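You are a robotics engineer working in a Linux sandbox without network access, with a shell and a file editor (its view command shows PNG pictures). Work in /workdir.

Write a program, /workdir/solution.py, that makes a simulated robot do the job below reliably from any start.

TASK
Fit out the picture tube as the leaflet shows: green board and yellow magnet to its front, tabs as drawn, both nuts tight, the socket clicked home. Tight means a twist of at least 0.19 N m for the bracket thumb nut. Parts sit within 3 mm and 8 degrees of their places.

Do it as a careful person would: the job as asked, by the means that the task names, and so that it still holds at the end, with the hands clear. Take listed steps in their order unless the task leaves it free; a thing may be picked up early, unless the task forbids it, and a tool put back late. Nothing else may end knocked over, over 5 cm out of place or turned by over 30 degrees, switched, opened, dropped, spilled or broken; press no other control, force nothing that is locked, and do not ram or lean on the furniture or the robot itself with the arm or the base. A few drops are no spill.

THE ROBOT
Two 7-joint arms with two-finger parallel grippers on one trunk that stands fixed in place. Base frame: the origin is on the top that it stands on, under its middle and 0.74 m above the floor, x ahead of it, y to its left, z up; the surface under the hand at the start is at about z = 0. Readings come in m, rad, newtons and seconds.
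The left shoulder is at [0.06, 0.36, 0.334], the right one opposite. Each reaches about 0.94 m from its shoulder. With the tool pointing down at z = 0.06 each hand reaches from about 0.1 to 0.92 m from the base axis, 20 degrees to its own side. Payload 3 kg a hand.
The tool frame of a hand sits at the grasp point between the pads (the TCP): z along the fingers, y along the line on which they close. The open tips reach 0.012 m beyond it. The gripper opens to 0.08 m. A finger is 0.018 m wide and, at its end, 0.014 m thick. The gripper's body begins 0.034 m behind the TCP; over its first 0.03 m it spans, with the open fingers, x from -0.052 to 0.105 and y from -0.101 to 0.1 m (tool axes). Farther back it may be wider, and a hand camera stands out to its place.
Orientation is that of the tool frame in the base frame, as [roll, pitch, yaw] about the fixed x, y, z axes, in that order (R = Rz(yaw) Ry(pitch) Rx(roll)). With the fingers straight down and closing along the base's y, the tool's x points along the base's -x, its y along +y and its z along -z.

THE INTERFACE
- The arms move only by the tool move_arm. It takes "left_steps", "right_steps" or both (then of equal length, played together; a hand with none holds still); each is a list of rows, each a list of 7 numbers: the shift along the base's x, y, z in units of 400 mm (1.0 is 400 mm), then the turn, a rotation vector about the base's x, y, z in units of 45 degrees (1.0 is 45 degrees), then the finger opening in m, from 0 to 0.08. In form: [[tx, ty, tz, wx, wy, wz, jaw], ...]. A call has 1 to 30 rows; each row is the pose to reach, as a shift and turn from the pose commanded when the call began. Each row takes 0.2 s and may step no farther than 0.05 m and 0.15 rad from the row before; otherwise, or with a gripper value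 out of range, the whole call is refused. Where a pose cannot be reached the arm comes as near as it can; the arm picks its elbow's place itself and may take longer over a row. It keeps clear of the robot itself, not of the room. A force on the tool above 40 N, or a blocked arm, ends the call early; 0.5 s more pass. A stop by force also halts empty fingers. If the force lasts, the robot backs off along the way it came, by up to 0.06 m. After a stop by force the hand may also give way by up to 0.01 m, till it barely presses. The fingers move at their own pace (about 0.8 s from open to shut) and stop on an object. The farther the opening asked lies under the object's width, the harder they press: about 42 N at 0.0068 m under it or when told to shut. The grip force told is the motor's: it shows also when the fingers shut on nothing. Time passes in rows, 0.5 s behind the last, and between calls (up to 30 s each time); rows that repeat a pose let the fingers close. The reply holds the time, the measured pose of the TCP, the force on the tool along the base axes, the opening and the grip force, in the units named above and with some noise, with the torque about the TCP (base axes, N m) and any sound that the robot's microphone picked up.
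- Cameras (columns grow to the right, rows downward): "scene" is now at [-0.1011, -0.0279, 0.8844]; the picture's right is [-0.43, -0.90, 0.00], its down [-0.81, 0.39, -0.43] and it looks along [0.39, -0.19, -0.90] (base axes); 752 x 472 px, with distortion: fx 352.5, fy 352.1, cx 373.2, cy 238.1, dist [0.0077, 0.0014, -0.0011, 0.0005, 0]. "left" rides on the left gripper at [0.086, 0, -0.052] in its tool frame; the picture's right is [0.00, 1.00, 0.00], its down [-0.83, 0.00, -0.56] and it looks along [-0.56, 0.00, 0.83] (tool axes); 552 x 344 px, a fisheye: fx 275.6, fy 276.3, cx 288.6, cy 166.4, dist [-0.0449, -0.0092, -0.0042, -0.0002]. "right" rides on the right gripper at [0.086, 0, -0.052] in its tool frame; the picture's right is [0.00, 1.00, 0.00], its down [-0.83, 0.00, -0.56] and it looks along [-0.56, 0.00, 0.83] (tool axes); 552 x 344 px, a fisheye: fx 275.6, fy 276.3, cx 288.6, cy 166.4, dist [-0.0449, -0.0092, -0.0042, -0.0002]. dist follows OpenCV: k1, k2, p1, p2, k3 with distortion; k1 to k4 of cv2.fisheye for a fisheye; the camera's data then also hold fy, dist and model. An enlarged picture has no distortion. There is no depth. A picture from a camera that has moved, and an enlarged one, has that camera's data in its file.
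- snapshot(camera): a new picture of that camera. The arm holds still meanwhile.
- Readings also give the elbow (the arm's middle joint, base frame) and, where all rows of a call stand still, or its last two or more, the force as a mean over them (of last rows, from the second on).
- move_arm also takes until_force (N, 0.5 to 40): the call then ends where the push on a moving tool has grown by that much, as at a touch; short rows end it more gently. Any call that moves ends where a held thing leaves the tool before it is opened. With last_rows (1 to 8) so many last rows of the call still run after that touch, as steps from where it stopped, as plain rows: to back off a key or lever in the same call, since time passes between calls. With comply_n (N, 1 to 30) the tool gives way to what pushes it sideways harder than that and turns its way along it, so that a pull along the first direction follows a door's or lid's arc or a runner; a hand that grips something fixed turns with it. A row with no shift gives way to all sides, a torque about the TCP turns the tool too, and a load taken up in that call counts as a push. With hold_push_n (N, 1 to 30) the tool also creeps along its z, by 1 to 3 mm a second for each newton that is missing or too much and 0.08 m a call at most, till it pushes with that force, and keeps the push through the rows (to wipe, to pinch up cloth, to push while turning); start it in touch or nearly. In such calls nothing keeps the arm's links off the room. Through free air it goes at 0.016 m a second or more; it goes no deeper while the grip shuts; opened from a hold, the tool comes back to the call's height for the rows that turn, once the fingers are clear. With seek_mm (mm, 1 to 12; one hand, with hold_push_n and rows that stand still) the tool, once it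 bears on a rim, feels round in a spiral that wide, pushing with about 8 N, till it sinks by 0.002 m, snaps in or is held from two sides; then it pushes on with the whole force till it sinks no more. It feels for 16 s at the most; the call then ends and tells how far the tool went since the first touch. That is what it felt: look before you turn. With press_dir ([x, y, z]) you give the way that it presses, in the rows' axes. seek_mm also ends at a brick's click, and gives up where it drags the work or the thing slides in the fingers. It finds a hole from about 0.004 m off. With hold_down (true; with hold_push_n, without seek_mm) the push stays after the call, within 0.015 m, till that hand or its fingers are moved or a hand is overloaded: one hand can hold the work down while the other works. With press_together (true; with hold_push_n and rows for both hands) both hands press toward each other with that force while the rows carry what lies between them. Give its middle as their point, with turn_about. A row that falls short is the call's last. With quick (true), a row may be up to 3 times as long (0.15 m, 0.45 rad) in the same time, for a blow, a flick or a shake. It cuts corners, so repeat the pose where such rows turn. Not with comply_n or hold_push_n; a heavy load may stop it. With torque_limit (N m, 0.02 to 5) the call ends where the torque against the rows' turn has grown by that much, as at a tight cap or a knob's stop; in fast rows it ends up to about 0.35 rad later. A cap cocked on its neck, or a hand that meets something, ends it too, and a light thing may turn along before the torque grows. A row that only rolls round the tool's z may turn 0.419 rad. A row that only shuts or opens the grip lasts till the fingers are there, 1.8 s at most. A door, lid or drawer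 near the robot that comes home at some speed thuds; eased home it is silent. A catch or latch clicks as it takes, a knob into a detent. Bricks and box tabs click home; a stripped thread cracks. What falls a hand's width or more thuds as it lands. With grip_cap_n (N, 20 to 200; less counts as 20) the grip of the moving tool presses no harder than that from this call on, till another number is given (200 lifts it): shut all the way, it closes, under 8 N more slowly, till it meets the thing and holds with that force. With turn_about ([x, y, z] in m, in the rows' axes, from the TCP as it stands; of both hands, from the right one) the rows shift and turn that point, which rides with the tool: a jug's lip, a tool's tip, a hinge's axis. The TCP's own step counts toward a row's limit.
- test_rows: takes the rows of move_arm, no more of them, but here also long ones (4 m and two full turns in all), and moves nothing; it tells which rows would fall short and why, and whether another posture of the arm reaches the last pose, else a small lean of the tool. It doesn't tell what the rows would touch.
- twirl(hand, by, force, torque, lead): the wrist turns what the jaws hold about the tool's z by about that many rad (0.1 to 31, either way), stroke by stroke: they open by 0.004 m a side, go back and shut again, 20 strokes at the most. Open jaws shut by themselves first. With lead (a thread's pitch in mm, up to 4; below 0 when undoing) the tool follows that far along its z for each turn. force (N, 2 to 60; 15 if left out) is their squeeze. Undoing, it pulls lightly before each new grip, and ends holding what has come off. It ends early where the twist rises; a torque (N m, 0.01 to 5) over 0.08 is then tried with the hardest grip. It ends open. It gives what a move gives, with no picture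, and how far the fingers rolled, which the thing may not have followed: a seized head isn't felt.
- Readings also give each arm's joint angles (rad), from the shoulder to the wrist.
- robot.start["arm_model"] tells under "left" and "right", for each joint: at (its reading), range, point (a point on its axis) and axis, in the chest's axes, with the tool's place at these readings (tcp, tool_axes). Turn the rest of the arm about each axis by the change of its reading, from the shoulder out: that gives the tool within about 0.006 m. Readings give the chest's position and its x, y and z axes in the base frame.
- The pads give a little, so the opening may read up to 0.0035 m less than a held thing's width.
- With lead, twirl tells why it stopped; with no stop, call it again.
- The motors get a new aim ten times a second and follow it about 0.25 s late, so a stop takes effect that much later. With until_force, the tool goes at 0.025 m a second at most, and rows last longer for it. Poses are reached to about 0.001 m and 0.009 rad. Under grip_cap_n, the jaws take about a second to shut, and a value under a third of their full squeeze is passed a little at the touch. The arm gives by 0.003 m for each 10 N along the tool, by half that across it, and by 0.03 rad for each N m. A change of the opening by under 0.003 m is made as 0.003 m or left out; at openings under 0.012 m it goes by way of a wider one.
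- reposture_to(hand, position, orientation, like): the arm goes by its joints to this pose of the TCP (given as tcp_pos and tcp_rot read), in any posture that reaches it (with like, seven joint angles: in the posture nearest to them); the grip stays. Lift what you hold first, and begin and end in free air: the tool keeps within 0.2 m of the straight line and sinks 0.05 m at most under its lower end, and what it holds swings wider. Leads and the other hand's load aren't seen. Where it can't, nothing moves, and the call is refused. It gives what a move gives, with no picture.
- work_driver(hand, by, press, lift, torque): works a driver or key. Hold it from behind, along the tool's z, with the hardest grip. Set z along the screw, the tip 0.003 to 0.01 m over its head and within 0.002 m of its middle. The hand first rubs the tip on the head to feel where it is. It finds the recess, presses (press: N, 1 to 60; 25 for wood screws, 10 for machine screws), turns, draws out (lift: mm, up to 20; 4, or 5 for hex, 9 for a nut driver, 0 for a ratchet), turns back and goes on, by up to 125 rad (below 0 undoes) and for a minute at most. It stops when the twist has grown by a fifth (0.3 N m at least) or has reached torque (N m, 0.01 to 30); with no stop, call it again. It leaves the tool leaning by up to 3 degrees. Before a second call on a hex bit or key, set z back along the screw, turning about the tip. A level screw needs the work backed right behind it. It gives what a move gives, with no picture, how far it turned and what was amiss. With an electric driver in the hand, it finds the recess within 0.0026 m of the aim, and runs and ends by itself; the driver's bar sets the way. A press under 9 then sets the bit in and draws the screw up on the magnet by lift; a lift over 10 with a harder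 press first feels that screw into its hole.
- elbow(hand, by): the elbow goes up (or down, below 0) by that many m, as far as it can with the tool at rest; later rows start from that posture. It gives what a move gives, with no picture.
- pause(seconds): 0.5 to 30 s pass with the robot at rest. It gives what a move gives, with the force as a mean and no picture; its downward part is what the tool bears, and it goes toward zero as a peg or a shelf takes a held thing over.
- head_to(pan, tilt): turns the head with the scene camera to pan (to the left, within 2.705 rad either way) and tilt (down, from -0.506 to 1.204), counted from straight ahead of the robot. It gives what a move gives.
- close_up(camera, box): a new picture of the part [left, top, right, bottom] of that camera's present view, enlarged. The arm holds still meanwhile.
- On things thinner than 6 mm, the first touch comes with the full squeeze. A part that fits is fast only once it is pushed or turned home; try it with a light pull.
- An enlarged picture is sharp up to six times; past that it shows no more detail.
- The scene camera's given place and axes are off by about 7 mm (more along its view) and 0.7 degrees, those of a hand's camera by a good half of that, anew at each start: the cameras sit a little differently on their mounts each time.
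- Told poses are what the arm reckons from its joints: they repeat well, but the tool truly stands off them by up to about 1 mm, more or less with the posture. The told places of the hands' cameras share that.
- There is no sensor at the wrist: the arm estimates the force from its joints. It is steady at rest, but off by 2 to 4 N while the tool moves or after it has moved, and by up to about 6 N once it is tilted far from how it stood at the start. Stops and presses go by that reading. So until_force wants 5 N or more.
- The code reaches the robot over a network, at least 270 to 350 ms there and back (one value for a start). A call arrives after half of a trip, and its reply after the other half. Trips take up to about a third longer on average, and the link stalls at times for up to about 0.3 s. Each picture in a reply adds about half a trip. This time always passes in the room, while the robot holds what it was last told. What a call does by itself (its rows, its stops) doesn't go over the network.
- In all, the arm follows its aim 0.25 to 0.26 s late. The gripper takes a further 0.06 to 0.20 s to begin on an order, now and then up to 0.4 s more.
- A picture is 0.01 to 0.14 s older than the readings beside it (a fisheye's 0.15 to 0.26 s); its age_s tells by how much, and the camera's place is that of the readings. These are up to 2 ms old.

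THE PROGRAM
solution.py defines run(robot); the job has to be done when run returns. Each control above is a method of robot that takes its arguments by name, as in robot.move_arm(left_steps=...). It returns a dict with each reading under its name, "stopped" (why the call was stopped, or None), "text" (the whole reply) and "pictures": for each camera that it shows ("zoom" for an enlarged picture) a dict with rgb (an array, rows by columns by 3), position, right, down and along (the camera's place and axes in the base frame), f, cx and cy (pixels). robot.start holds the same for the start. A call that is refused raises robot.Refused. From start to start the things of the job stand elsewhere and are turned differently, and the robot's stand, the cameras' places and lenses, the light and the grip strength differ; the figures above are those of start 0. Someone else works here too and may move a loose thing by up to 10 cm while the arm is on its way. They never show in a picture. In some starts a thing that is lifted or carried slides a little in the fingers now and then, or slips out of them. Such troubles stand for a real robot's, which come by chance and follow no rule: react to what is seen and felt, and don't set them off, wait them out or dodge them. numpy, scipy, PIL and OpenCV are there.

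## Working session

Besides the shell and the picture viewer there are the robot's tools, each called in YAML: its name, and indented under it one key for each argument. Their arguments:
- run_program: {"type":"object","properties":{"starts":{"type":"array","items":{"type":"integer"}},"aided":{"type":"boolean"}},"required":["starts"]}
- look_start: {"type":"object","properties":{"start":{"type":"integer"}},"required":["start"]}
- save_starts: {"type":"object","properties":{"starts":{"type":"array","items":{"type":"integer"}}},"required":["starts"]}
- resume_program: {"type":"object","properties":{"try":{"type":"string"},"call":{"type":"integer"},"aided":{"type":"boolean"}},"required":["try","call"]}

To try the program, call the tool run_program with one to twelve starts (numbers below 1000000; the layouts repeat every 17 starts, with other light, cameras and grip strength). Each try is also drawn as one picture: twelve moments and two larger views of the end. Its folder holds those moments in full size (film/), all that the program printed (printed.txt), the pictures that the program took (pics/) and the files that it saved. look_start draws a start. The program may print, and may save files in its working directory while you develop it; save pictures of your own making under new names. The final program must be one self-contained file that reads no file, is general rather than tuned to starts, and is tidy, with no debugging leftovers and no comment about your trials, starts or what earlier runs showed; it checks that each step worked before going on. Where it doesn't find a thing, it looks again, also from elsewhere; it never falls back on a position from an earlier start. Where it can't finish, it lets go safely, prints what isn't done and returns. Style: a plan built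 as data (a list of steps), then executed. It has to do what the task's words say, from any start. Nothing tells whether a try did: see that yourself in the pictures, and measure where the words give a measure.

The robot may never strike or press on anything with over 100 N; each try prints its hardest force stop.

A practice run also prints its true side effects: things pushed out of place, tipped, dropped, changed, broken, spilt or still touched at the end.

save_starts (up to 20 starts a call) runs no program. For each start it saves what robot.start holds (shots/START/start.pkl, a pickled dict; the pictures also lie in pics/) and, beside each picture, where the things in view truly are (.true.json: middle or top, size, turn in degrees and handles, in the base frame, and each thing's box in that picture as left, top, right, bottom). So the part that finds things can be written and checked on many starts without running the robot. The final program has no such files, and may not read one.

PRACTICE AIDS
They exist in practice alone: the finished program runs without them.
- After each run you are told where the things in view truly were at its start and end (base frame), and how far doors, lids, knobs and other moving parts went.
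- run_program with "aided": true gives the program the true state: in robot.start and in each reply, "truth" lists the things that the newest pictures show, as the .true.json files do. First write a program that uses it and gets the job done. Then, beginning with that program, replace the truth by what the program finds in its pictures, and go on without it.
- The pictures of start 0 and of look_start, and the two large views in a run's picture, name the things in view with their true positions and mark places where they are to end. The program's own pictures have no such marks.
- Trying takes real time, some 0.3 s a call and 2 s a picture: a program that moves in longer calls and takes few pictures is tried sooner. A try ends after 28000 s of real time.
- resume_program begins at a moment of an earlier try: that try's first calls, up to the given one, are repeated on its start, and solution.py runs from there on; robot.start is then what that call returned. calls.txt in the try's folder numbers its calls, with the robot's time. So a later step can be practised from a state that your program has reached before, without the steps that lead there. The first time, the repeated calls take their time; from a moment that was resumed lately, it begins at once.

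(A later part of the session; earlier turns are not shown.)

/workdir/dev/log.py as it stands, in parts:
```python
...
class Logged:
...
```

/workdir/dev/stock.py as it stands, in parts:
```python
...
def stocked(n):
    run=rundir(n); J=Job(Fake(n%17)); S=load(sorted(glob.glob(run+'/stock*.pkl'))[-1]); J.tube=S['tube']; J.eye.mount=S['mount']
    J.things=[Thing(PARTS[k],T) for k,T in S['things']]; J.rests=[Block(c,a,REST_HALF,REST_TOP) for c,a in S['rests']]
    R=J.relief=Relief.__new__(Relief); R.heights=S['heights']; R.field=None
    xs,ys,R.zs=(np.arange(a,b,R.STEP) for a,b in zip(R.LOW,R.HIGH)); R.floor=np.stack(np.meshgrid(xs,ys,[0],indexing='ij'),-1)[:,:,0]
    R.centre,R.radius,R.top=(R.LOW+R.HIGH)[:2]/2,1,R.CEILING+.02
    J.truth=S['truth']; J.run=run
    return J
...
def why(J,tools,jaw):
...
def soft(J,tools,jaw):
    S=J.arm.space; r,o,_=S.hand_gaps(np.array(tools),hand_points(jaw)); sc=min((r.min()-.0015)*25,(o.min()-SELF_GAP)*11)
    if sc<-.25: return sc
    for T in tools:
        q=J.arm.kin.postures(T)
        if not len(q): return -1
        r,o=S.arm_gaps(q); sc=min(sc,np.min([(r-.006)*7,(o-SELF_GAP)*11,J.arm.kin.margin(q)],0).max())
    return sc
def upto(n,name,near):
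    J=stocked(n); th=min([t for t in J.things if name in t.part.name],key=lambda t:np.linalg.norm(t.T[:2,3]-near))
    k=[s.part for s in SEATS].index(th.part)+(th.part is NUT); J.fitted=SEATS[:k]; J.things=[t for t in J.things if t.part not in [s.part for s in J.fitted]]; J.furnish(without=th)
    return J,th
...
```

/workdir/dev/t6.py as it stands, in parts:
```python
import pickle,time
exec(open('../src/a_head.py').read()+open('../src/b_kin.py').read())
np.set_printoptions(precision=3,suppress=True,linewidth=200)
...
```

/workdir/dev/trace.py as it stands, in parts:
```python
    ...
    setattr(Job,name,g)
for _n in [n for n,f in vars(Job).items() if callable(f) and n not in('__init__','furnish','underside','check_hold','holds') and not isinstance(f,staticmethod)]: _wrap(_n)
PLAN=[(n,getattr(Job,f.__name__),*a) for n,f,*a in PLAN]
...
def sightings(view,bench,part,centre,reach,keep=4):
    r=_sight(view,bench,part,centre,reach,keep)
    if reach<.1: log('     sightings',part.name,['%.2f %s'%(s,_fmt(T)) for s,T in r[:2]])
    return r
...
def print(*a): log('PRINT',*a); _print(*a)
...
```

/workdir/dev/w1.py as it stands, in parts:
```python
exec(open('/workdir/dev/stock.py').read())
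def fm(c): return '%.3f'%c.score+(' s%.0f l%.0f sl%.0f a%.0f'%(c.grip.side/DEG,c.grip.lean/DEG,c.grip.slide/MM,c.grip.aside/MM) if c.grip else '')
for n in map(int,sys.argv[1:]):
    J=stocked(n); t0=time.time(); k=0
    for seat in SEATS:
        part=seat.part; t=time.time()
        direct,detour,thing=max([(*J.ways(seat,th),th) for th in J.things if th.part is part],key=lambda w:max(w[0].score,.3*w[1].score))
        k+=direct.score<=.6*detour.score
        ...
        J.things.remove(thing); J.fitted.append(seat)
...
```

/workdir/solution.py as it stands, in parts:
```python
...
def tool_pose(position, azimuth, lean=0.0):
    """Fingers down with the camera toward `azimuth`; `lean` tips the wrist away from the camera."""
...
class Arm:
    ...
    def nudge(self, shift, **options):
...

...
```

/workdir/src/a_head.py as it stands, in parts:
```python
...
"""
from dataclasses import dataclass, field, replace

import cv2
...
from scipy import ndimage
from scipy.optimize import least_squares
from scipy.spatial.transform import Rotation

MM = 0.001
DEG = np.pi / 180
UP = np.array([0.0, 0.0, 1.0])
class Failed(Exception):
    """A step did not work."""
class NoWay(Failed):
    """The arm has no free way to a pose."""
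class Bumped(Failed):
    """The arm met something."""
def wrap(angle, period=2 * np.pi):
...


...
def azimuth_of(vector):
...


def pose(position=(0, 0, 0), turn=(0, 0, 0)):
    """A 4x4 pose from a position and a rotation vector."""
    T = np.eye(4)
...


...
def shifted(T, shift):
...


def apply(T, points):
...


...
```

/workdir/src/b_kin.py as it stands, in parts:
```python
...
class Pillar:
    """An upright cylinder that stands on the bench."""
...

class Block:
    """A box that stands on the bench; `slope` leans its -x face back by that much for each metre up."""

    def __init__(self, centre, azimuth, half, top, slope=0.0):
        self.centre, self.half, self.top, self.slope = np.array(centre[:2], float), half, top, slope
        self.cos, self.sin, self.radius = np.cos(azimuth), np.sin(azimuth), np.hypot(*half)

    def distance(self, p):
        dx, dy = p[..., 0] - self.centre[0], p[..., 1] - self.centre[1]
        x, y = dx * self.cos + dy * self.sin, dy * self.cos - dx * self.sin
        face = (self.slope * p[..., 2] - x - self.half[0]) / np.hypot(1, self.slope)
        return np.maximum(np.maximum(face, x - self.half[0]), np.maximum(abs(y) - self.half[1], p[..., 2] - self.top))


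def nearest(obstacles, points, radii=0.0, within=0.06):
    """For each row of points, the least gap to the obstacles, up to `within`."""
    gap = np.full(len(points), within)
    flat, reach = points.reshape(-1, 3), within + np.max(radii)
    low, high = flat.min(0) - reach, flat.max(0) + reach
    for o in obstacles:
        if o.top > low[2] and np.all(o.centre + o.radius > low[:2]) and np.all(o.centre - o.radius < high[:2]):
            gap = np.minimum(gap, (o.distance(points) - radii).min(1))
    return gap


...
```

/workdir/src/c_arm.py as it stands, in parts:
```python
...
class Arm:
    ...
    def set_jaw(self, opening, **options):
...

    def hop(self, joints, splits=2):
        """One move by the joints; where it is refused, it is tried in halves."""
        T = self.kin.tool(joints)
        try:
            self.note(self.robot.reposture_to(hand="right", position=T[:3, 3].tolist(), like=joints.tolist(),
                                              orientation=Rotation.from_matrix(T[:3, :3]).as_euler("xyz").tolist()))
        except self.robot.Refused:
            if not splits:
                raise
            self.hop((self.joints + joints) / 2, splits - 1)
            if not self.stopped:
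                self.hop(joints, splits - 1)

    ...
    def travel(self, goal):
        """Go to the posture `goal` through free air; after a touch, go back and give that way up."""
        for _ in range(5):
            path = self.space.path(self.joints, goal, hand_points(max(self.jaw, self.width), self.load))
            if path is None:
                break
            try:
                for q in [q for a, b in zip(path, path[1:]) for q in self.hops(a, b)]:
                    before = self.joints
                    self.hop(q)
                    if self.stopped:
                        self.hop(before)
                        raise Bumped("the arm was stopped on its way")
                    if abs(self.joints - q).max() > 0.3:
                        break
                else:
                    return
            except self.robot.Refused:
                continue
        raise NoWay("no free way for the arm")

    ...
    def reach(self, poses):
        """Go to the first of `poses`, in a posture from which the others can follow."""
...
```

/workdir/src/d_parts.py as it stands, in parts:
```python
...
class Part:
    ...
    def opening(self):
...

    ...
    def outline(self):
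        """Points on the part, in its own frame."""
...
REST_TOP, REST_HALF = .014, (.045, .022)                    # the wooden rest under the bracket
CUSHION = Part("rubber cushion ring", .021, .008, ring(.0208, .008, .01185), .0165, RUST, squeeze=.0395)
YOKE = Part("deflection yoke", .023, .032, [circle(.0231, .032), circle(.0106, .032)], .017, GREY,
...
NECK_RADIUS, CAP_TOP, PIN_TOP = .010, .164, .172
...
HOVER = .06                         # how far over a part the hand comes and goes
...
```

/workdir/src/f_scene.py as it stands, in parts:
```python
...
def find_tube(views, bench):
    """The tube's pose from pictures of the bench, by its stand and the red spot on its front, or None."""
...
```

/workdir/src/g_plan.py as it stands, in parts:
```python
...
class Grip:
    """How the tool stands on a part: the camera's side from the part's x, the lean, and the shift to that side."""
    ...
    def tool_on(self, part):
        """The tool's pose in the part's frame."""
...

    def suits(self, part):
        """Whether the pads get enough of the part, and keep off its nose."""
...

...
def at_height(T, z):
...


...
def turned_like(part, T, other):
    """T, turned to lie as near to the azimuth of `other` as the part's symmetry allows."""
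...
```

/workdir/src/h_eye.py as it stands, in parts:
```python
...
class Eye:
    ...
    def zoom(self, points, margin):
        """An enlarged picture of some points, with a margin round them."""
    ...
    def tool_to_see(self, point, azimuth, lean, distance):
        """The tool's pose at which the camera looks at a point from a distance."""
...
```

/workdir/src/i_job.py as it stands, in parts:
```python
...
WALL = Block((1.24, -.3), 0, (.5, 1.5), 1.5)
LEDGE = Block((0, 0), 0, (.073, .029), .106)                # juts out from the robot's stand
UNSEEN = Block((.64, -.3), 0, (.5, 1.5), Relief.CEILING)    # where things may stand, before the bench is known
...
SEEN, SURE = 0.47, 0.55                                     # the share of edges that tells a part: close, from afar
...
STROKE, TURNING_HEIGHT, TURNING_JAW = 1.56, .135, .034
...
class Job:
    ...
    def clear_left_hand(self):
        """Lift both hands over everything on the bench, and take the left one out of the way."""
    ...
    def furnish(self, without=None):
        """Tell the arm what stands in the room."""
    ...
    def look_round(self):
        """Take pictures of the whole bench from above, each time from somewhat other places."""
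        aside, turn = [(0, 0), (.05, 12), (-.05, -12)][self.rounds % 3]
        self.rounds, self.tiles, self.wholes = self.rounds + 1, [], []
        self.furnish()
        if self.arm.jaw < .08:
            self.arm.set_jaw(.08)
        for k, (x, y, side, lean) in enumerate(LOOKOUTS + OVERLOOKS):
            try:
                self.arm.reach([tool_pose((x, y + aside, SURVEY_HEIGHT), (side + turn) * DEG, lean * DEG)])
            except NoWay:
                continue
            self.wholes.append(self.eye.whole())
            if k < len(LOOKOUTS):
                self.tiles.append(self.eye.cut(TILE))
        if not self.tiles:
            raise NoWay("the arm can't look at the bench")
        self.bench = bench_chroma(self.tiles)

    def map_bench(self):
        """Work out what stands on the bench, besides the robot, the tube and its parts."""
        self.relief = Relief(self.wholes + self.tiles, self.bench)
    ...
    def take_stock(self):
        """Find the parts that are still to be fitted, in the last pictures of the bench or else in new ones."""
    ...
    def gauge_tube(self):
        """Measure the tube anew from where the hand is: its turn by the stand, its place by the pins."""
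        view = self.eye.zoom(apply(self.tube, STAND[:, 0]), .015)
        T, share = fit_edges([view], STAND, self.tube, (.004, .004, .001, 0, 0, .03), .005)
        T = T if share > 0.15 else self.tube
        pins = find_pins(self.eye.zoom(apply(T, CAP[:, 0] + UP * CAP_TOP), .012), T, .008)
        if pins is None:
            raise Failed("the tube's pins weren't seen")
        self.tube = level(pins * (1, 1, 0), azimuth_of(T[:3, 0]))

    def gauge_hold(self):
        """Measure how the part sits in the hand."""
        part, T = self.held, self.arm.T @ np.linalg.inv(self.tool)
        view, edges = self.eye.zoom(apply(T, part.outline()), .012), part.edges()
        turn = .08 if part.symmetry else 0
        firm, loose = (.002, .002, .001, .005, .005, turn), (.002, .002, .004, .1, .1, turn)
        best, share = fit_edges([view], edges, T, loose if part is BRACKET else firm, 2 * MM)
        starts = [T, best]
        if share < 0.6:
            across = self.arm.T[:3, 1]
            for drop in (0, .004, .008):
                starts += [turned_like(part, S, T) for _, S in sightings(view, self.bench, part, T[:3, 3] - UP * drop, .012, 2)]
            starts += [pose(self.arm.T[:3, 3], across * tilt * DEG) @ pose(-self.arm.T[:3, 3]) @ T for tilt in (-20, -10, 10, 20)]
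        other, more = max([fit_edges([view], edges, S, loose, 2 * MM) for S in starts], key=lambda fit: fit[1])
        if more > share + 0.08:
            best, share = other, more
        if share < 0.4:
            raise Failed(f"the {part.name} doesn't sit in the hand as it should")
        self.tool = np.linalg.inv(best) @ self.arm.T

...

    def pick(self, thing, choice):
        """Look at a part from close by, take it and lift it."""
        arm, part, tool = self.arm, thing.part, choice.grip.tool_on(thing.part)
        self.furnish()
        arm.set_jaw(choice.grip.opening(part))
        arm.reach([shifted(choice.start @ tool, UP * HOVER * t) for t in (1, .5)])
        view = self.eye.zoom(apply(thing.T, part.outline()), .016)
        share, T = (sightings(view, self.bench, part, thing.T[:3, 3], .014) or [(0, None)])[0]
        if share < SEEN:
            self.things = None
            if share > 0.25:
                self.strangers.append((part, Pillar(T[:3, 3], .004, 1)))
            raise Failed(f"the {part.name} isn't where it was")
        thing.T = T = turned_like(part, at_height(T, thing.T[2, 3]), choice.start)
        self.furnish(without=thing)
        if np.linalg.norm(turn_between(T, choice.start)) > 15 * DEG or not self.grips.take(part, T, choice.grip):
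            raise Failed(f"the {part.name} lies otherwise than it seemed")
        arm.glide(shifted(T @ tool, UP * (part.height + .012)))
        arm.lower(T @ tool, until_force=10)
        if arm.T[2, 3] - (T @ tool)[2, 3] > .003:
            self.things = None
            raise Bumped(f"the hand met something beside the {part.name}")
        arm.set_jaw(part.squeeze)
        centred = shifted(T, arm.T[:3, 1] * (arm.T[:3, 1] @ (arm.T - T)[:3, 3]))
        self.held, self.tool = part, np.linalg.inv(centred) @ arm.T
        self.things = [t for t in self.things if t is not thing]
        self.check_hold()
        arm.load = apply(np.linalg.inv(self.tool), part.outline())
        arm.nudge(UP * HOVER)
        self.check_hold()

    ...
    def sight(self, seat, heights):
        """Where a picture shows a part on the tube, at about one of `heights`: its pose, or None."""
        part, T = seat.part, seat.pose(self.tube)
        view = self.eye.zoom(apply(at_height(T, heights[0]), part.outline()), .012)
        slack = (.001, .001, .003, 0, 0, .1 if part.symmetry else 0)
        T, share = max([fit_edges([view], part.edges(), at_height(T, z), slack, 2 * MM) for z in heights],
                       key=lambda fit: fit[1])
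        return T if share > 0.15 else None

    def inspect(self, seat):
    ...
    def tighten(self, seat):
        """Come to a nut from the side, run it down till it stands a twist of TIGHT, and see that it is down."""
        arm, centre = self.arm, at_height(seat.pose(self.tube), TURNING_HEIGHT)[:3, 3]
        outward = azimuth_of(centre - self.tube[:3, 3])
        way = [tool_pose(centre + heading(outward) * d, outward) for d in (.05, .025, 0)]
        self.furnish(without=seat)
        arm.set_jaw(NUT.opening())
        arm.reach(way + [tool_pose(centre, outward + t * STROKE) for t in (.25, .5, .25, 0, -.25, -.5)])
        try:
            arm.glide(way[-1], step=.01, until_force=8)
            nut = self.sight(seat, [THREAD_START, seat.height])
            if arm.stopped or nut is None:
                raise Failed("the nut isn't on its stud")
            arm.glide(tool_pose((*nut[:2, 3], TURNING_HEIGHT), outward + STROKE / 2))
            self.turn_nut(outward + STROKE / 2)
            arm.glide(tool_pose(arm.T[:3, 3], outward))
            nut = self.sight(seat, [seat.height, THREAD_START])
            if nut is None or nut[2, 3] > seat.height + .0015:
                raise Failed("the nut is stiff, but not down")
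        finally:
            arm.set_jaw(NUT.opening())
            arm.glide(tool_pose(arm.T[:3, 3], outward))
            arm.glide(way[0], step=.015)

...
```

View /workdir/pics/a.png

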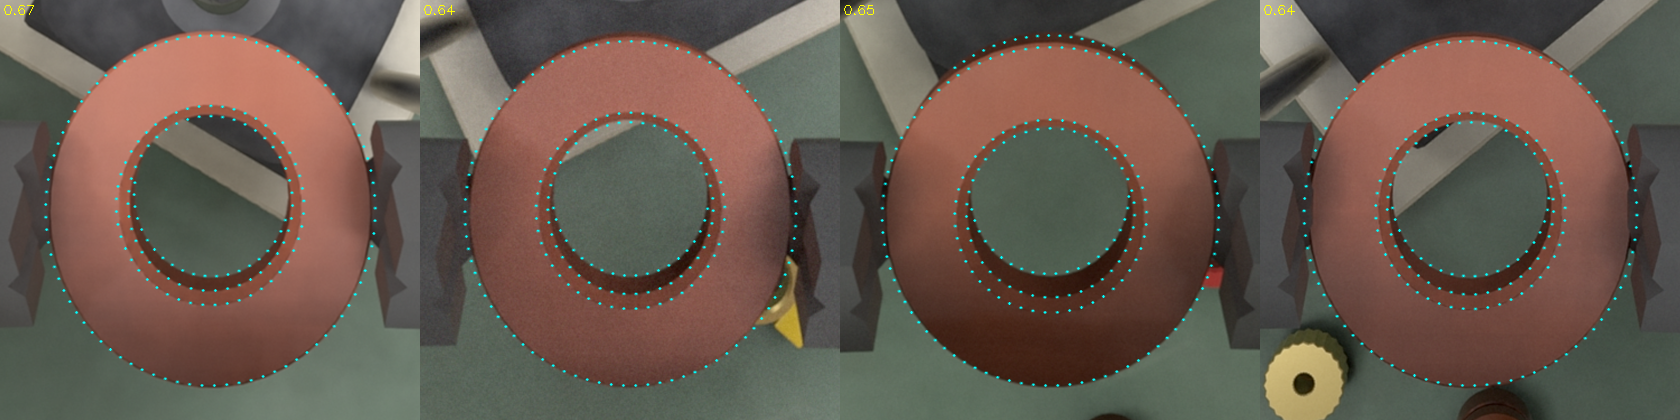

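```bash
cd /workdir; python3 - <<'E'
s=open('src/i_job.py').read()
def rep(a,b,n=1):
    global s
    assert s.count(a)>=1,a
    s=s.replace(a,b) if n==0 else s.replace(a,b,n)
rep("if more > share + 0.08:","if more > share + 0.17:")
# finding a part from close by
a=s.index('    def pick(self, thing, choice):'); b=s.index('        thing.T = T = turned_like(part, at_height(T, thing.T[2, 3]), choice.start)')
s=s[:a]+'''    def viewpoints(self, point, distance):
        """Take the camera to one side of a point after another, as far as the arm gets there."""
        toward = azimuth_of(self.arm.kin.shoulder - point)
        for side in (0, 50, -50, 100, -100):
            try:
                self.arm.reach([self.eye.tool_to_see(point, toward + side * DEG, 35 * DEG, distance)])
            except NoWay:
                continue
            yield

    def look_at(self, thing):
        """A part's pose, from a close look at where it was: from here, and if need be from elsewhere."""
        part, share, T = thing.part, 0, None
        for _ in chain([None], islice(self.viewpoints(thing.T[:3, 3], .22), 2)):
            view = self.eye.zoom(apply(thing.T, part.outline()), .016)
            share, T = max([(share, T)] + sightings(view, self.bench, part, thing.T[:3, 3], .014), key=lambda s: s[0])
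            if share > SEEN:
                return T
        self.things = None
        if share > 0.25:
            self.strangers.append((part, Pillar(T[:3, 3], .004, 1)))
        raise Failed(f"the {part.name} isn't where it was")

    def pick(self, thing, choice):
        """Look at a part from close by, take it and lift it."""
        arm, part, tool = self.arm, thing.part, choice.grip.tool_on(thing.part)
        hover = [shifted(choice.start @ tool, UP * HOVER * t) for t in (1, .5)]
        self.furnish()
        arm.set_jaw(choice.grip.opening(part))
        arm.reach(hover)
        T = self.look_at(thing)
        if not np.allclose(arm.T, hover[0], atol=.03):
            arm.reach(hover)
'''+s[b:]
rep('''        arm.set_jaw(part.squeeze)
        centred''','''        arm.shut(part.squeeze)
        centred''')
rep('''        if not self.tiles:
            self.look_round()
        wanted''','''        if not self.tiles:
            self.look_round()
            T = find_tube(self.tiles, self.bench)
            if T is not None and not np.allclose(T[:2, [0, 3]], self.tube[:2, [0, 3]], atol=(.04, .005)):
                self.tube = T
        wanted''')
rep('''        if pins is None:
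            raise Failed("the tube's pins weren't seen")
        self.tube = level''','''        if pins is None:
            self.things = None
            raise Failed("the tube's pins weren't seen")
        self.tube = level''')
rep('''    def gauge_hold(self):''','''    def visit_tube(self):
        """Go over the tube and measure it anew."""
        if self.things is None:
            self.take_stock()
        self.furnish()
        for _ in self.viewpoints(apply(self.tube, UP * CAP_TOP), .15):
            return self.gauge_tube()
        raise NoWay("the arm can't look at the tube")

    def gauge_hold(self):''')
rep("        return T if share > 0.15 else None\n","        return T if share > 0.35 else None\n")
rep('''        arm, centre = self.arm, at_height(seat.pose(self.tube), TURNING_HEIGHT)[:3, 3]
''','''        self.visit_tube()
        arm, centre = self.arm, at_height(seat.pose(self.tube), TURNING_HEIGHT)[:3, 3]
''')
open('src/i_job.py','w').write(s)
s=open('src/c_arm.py').read()
rep('''    def hop(self''','''    def shut(self, opening):
        """Shut the fingers on a part; where a soft one halts them at another opening, they take it anew."""
        self.set_jaw(opening)
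        for _ in range(4):
            if self.stopped:
                self.set_jaw(min(0.08, self.width + .008))
                self.set_jaw(opening)

    def hop(self''')
rep('''                        self.hop(before)
                        raise Bumped("the arm was stopped on its way")''','''                        why = self.stopped
                        self.hop(before)
                        raise Bumped(why)''')
open('src/c_arm.py','w').write(s)
s=open('src/a_head.py').read()
rep("from dataclasses import dataclass, field, replace\n","from dataclasses import dataclass, replace\nfrom itertools import chain, islice\n"); rep("from scipy.optimize import least_squares\n","")
open('src/a_head.py','w').write(s)
s=open('src/d_parts.py').read(); rep("squeeze=.0395","squeeze=.039"); open('src/d_parts.py','w').write(s)
E
sed -i "s/n not in('__init__','furnish',/n not in('__init__','viewpoints','furnish',/" dev/trace.py
OMP_NUM_THREADS=1 python3 dev/w1.py 16 1 5 3 > /tmp/o1.txt & OMP_NUM_THREADS=1 python3 dev/w1.py 8 6 > /tmp/o2.txt; wait; cat /tmp/o1.txt /tmp/o2.txt
```

```text
16 detours 2 14s; 1  thumb nut [ 0.179 -0.46 ] direct 0.000 detour 0.055 s100 l10 sl0 a20 7s
1 detours 3 30s; 5 shion ring [0.082 0.005] direct 0.000 detour 0.000 5s
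5 ction yoke [ 0.128 -0.475] direct 0.000 detour 0.011 s30 l-20 sl0 a0 3s
5 ke bracket [ 0.357 -0.484] direct 0.000 detour 0.081 s0 l20 sl60 a0 4s
5 detours 5 24s; 3 ke bracket [ 0.279 -0.534] direct 0.059 s0 l40 sl-60 a0 detour 0.000 0s
3 detours 2 20s; 8 ke bracket [ 0.312 -0.474] direct 0.026 s0 l30 sl-60 a0 detour 0.064 s0 l20 sl-60 a0 4s
8  thumb nut [ 0.153 -0.422] direct 0.000 detour 0.000 8s
8 detours 3 29s; 6 ction yoke [ 0.118 -0.239] direct 0.000 detour 0.016 s150 l-20 sl0 a6 3s
6 ke bracket [ 0.306 -0.526] direct 0.000 detour 0.098 s0 l20 sl-60 a0 3s
6 tring ring [ 0.091 -0.479] direct 0.000 detour 0.022 s330 l50 sl0 a-12 3s
6 detours 5 22s; 
```

```bash
cd /workdir; python3 - <<'E'
s=open('src/b_kin.py').read()
a=s.index('class Block:'); b=s.index('def nearest(')
s=s[:a]+'''class Block:
    """A level box that stands on the bench, or hangs over it from the height `bottom` on."""

    def __init__(self, centre, azimuth, half, top, bottom=-np.inf):
        self.centre, self.half, self.top, self.bottom = np.array(centre[:2], float), half, top, bottom
        self.cos, self.sin, self.radius = np.cos(azimuth), np.sin(azimuth), np.hypot(*half)

    def distance(self, p):
        dx, dy, z = p[..., 0] - self.centre[0], p[..., 1] - self.centre[1], p[..., 2]
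        x, y = dx * self.cos + dy * self.sin, dy * self.cos - dx * self.sin
        return np.maximum(np.maximum(abs(x) - self.half[0], abs(y) - self.half[1]), np.maximum(z - self.top, self.bottom - z))


'''+s[b:]
open('src/b_kin.py','w').write(s)
s=open('src/i_job.py').read()
s=s.replace("LEDGE = Block((0, 0), 0, (.073, .029), .106)      ","LEDGE = Block((0, 0), 0, (.073, .029), .106, .08) ")
open('src/i_job.py','w').write(s)
E
cat > dev/w8.py <<'E'
exec(open('/workdir/dev/stock.py').read())
from scipy.optimize import minimize
CASES={'A':(8,'nut',(.153,-.422)),'B':(5,'yoke',(.128,-.475)),'C':(6,'yoke',(.118,-.239)),'D':(6,'red',(.091,-.479)),'F':(5,'cushion',(.082,.005))}
def setup(c,bare):
    n,name,near=CASES[c]
    if not bare: return upto(n,name,near)
    J=stocked(n); th=min([t for t in J.things if name in t.part.name],key=lambda t:np.linalg.norm(t.T[:2,3]-near)); J.furnish(without=th); return J,th
if __name__=='__main__':
  for c in sys.argv[1]:
    for bare in (0,1):
        J,th=setup(c,bare); part=th.part
        def tools(x):
            g=Grip(x[0]*DEG,x[1]*DEG,x[2]*MM,0,x[3]*MM); T=th.T@g.tool_on(part)
            return g,[shifted(T,UP*h) for h in (0,.03,.06)]
        def f(x):
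            g,t=tools(x); return soft(J,t,g.opening(part)) if g.suits(part) else -9
        res=sorted([(f(x),x) for x in [(s,l,sl,a) for s in range(0,360,10) for l in (-30,-20,-10,0,15,30,45,55) for sl in (-6,6) for a in (0,-10,10,-25,25)]],reverse=True)
        seen=[]
        for sc,x in res:
            if len(seen)<2 and all(abs(wrap((x[0]-y[0])*DEG))>.8 for y in seen):
                seen.append(x); x=np.array(x,float); rng=np.random.default_rng(0)
                for k in range(150):
                    y=x+rng.normal(0,1,4)*(4,3,1,3)*(1 if k<80 else .4); y[2]=np.clip(y[2],-6,6); v=f(y)
                    if v>sc: sc,x=v,y
                g,t=tools(x); print(c,bare,'%.3f'%sc,np.round(x),'az %.0f'%(azimuth_of(t[0][:3,0])/DEG),why(J,t,g.opening(part)),flush=True)
E
OMP_NUM_THREADS=1 python3 dev/w8.py AF > /tmp/o1.txt & OMP_NUM_THREADS=1 python3 dev/w8.py BCD > /tmp/o2.txt; wait; cat /tmp/o1.txt /tmp/o2.txt
```

```text
A 0 -0.038 [350. -16.   6.  21.] az -10 own 19 | Block@[ 0.26 -0.35] 1.0; Block@[ 0.26 -0.35] 6.8; Pillar@[ 0.26 -0.35] 4.7; Block@[ 0.24 -0.35] 3.7; Block@[ 0.26 -0.35] 3.9 | r1 o40 m0.21; r13 o35 m0.18; r26 o35 m0.14
A 0 -0.060 [96. 55. -6.  1.] az 96 own 17 | Block@[ 0.26 -0.35] 0.2; Pillar@[ 0.26 -0.42] -0.8 | r3 o40 m0.16; r19 o32 m0.20; r36 o33 m0.13
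A 1 -0.015 [124.  57.  -5. -19.] az 124 own 21 | Block@[ 0.26 -0.35] 1.9; Block@[ 0.26 -0.35] 2.7; Pillar@[ 0.26 -0.42] 0.9; Pillar@[ 0.26 -0.42] 3.4 | r5 o39 m0.05; r27 o31 m0.20; r29 o33 m0.17
A 1 -0.023 [351. -20.   4.  20.] az -9 own 20 | Block@[ 0.31 -0.47] 6.2; Block@[ 0.26 -0.35] 0.9; Block@[ 0.26 -0.35] 4.1; Pillar@[ 0.26 -0.35] 7.9; Block@[ 0.31 -0.47] 1.2 | r15 o40 m0.24; r16 o36 m0.13; r24 o38 m0.13
F 0 -0.063 [356. -29.   6. -14.] az -4 own 30 | Block@[0. 0.] -1.0 | r36 o49 m0.47; r36 o44 m0.43; r40 o42 m0.31
F 0 -0.051 [223.  46.  -6. -14.] az -137 own 19 | Block@[0. 0.] -0.6 | r48 o45 m0.38; r48 o45 m0.41; r48 o46 m0.54
F 1 -0.063 [356. -29.   6. -14.] az -4 own 30 | Block@[0. 0.] -1.0 | r36 o49 m0.47; r36 o44 m0.43; r40 o42 m0.31
F 1 -0.051 [223.  46.  -6. -14.] az -137 own 19 | Block@[0. 0.] -0.6 | r48 o45 m0.38; r48 o45 m0.41; r48 o46 m0.54
B 0 0.110 [ 37. -16.   6.  -1.] az -82 own 32 |  | r37 o41 m0.23; r51 o42 m0.20; r46 o41 m0.11
B 0 0.060 [210.  43.  -6.   7.] az 91 own 27 | Pillar@[ 0.2  -0.48] 5.3 | r15 o41 m0.19; r30 o38 m0.17; r52 o40 m0.15
B 1 0.110 [ 37. -16.   6.  -1.] az -82 own 32 |  | r37 o41 m0.23; r51 o42 m0.20; r46 o41 m0.11
B 1 0.060 [210.  43.  -6.   7.] az 91 own 27 | Pillar@[ 0.2  -0.48] 5.3 | r15 o41 m0.19; r30 o38 m0.17; r52 o40 m0.15
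C 0 0.138 [142. -14.   6.  11.] az 88 own 35 |  | r60 o40 m0.23; r60 o40 m0.21; r60 o35 m0.14
C 0 0.066 [327.  46.  -5.  -6.] az -87 own 30 |  | r15 o34 m0.09; r44 o29 m0.07; r60 o28 m0.07
C 1 0.138 [142. -14.   6.  11.] az 88 own 35 |  | r60 o40 m0.23; r60 o40 m0.21; r60 o35 m0.14
C 1 0.066 [327.  46.  -5.  -6.] az -87 own 30 |  | r15 o34 m0.09; r44 o29 m0.07; r60 o28 m0.07
D 0 0.105 [330.  50.  -6. -17.] az 137 own 32 |  | r34 o39 m0.27; r43 o35 m0.14; r26 o40 m0.11
D 0 0.071 [139. -24.   6.   1.] az -54 own 29 |  | r37 o40 m0.20; r52 o40 m0.14; r40 o35 m0.07
D 1 0.108 [329.  51.  -6. -16.] az 136 own 32 |  | r32 o39 m0.28; r52 o35 m0.15; r29 o40 m0.18
D 1 0.042 [141. -21.   6.   1.] az -52 own 26 | Pillar@[ 0.17 -0.58] 3.5 | r47 o40 m0.23; r60 o40 m0.18; r60 o41 m0.11
```

```bash
cd /workdir; cat > dev/e1.py <<'E'
def run(robot):
    R=Logged(robot); J=Job(R); arm=J.arm; J.clear_left_hand(); J.furnish(); arm.space.room=[WALL]; arm.set_jaw(0)
    arm.reach([tool_pose((.16,0,.32),0,-35*DEG)])
    arm.reach([tool_pose((x,0,.097),0,-35*DEG) for x in (.125,.11)])
    rows=[[-.004*k/.4,0,0,0,0,0,0] for k in range(1,21)]
    print(R.test_rows(right_steps=rows)['text'][:500])
    for k in range(10):
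        arm.nudge((-.007,0,0),step=.002,until_force=7); print(np.round(arm.T[:3,3],4),np.round(arm.force),arm.stopped)
        if arm.stopped: break
    R.snapshot(camera='right'); arm.nudge((.06,0,0))
E
cat src/[a-y]_*.py dev/log.py dev/e1.py > solution.py
```

```text
(no output)
```

run_program:
  starts: [15]
  aided: true

```text
start 15: the program ran to its end; ended at 33 s after 19 calls; force stops 0; side effects: none; picture: runs/041_start15/film.png
truly, at the start (base frame, m): rubber cushion ring middle [0.294, -0.23, 0.004], turned 54.0 degrees; deflection yoke middle [0.266, -0.306, 0.016], turned -91.0 degrees; yoke bracket middle [0.224, -0.584, 0.017], turned 7.0 degrees; red centring ring middle [0.306, -0.137, 0.004], turned -54.0 degrees; blue centring ring middle [0.366, -0.227, 0.004], turned 73.0 degrees; focus magnet middle [0.166, -0.137, 0.007], turned -115.0 degrees; ion trap middle [0.353, -0.296, 0.005], turned 81.0 degrees; bracket thumb nut middle [0.336, -0.581, 0.007], turned -172.0 degrees; bracket thumb nut middle [0.174, -0.661, 0.007], turned -92.0 degrees; neck socket middle [0.391, -0.546, 0.009], turned -86.0 degrees; picture tube leaflet middle [0.568, -0.399, 0.133], turned -103.0 degrees; picture tube middle [0.257, -0.45, 0.086], turned -90.0 degrees; bracket rest middle [0.224, -0.584, 0.007], turned -83.0 degrees; turret leaflet middle [0.564, 0.18, 0.133], turned -90.0 degrees; tall glass tube middle [0.229, -0.748, 0.053], turned -90.0 degrees; detent star middle [0.32, -0.04, 0.006], turned -90.0 degrees
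truly, at the end (base frame, m): rubber cushion ring middle [0.294, -0.23, 0.004], turned 54.0 degrees; deflection yoke middle [0.266, -0.306, 0.016], turned -91.0 degrees; red centring ring middle [0.306, -0.137, 0.004], turned -54.0 degrees; blue centring ring middle [0.366, -0.227, 0.004], turned 73.0 degrees; focus magnet middle [0.166, -0.137, 0.007], turned -115.0 degrees; ion trap middle [0.353, -0.296, 0.005], turned 81.0 degrees; bracket thumb nut middle [0.336, -0.581, 0.007], turned -172.0 degrees; neck socket middle [0.391, -0.546, 0.009], turned -86.0 degrees; channel knob middle [0.24, -0.055, 0.01], turned -90.0 degrees; nylon collar middle [0.25, 0.005, 0.005], turned -90.0 degrees; retaining plate middle [0.31, 0.045, 0.007], turned -90.0 degrees; detent star middle [0.32, -0.04, 0.006], turned -90.0 degrees; turret drum middle [0.27, 0.18, 0.081], turned -90.0 degrees; blue channel strip middle [0.224, 0.3, 0.039], turned -90.0 degrees; red channel strip middle [0.274, 0.3, 0.039], turned -90.0 degrees; teal channel strip middle [0.224, 0.34, 0.039], turned -90.0 degrees
every row is in reach
[0.1186 0.0003 0.0971] [ 1. -1. -1.] None
[0.1112 0.0001 0.097 ] [ 1.  0. -2.] None
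[0.1036 0.0001 0.0968] [ 0.  0. -0.] None
[ 0.0969 -0.      0.0967] [ 2.  0. -1.] None
[ 0.0904 -0.0001  0.0965] [ 1. -0. -0.] None
[0.0833 0.0004 0.0966] [1. 0. 0.] None
[0.0762 0.     0.0974] [ 0.  0. -1.] None
[0.0689 0.0001 0.0973] [ 0. -1. -1.] None
[0.0617 0.0004 0.0971] [ 2. -2.  0.] None
[0.0548 0.0003 0.097 ] [ 2. -0. -2.] None
```

```bash
cd /workdir; ls; ls src dev runs | head -120; wc -l src/*; cat dev/mk.sh
```

```text
dev
pics
runs
shots
solution.py
src
start0
dev:
aik.py
base0.py
cal.pkl
common.py
e1.py
first4.py
kin.py
lg.sh
log.py
mk.sh
mkres.py
mont.py
proto.py
r1.py
r2.py
r3.py
r4.py
rect.py
res.py
shapes.py
stock.py
stock_17.pkl
stock_18.pkl
stock_19.pkl
stock_20.pkl
stock_21.pkl
stock_22.pkl
stock_23.pkl
stock_24.pkl
stock_25.pkl
stock_26.pkl
stock_27.pkl
stock_28.pkl
stock_29.pkl
stock_30.pkl
stock_33.pkl
t1.py
t10.py
t11.py
t12.py
t13.py
t2.py
t3.py
t4.py
t5.py
t6.py
t7.py
t8.py
t9.py
trace.py
v1.py
v10.py
v11.py
v12.py
v12b.py
v2.py
v3.py
v4.py
v5.py
v6.py
v7.py
v8.py
v9.py
vis.py
vm.py
w1.py
w2.py
w3.py
w4.py
w5.py
w6.py
w7.py
w8.py

runs:
002_start0
003_start0
004_start1
005_start1
006_start8
007_start1
008_start1
009_start1
010_start15
011_start15
012_start15
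013_start15
014_start15
015_start15
016_start15
017_start15
018_start15
019_start15
020_start15
021_start15
022_start15
023_start15
024_start15
025_start15
026_start15
027_start15
028_start15
029_start17
029_start18
029_start19
029_start20
030_start21
030_start22
030_start23
030_start24
030_start25
030_start26
030_start27
030_start28
030_start29
030_start30
030_start31
030_start33
031_start0
   74 src/a_head.py
  259 src/b_kin.py
  133 src/c_arm.py
  144 src/d_parts.py
  184 src/e_view.py
  123 src/f_scene.py
  180 src/g_plan.py
   30 src/h_eye.py
  460 src/i_job.py
   41 src/y_plan.py
 1628 total
#!/bin/bash
# mk.sh extra files... -> solution.py
cd /workdir; cat src/[a-y]_*.py "$@" > solution.py; python3 -c "import ast;ast.parse(open('/workdir/solution.py').read())"
```

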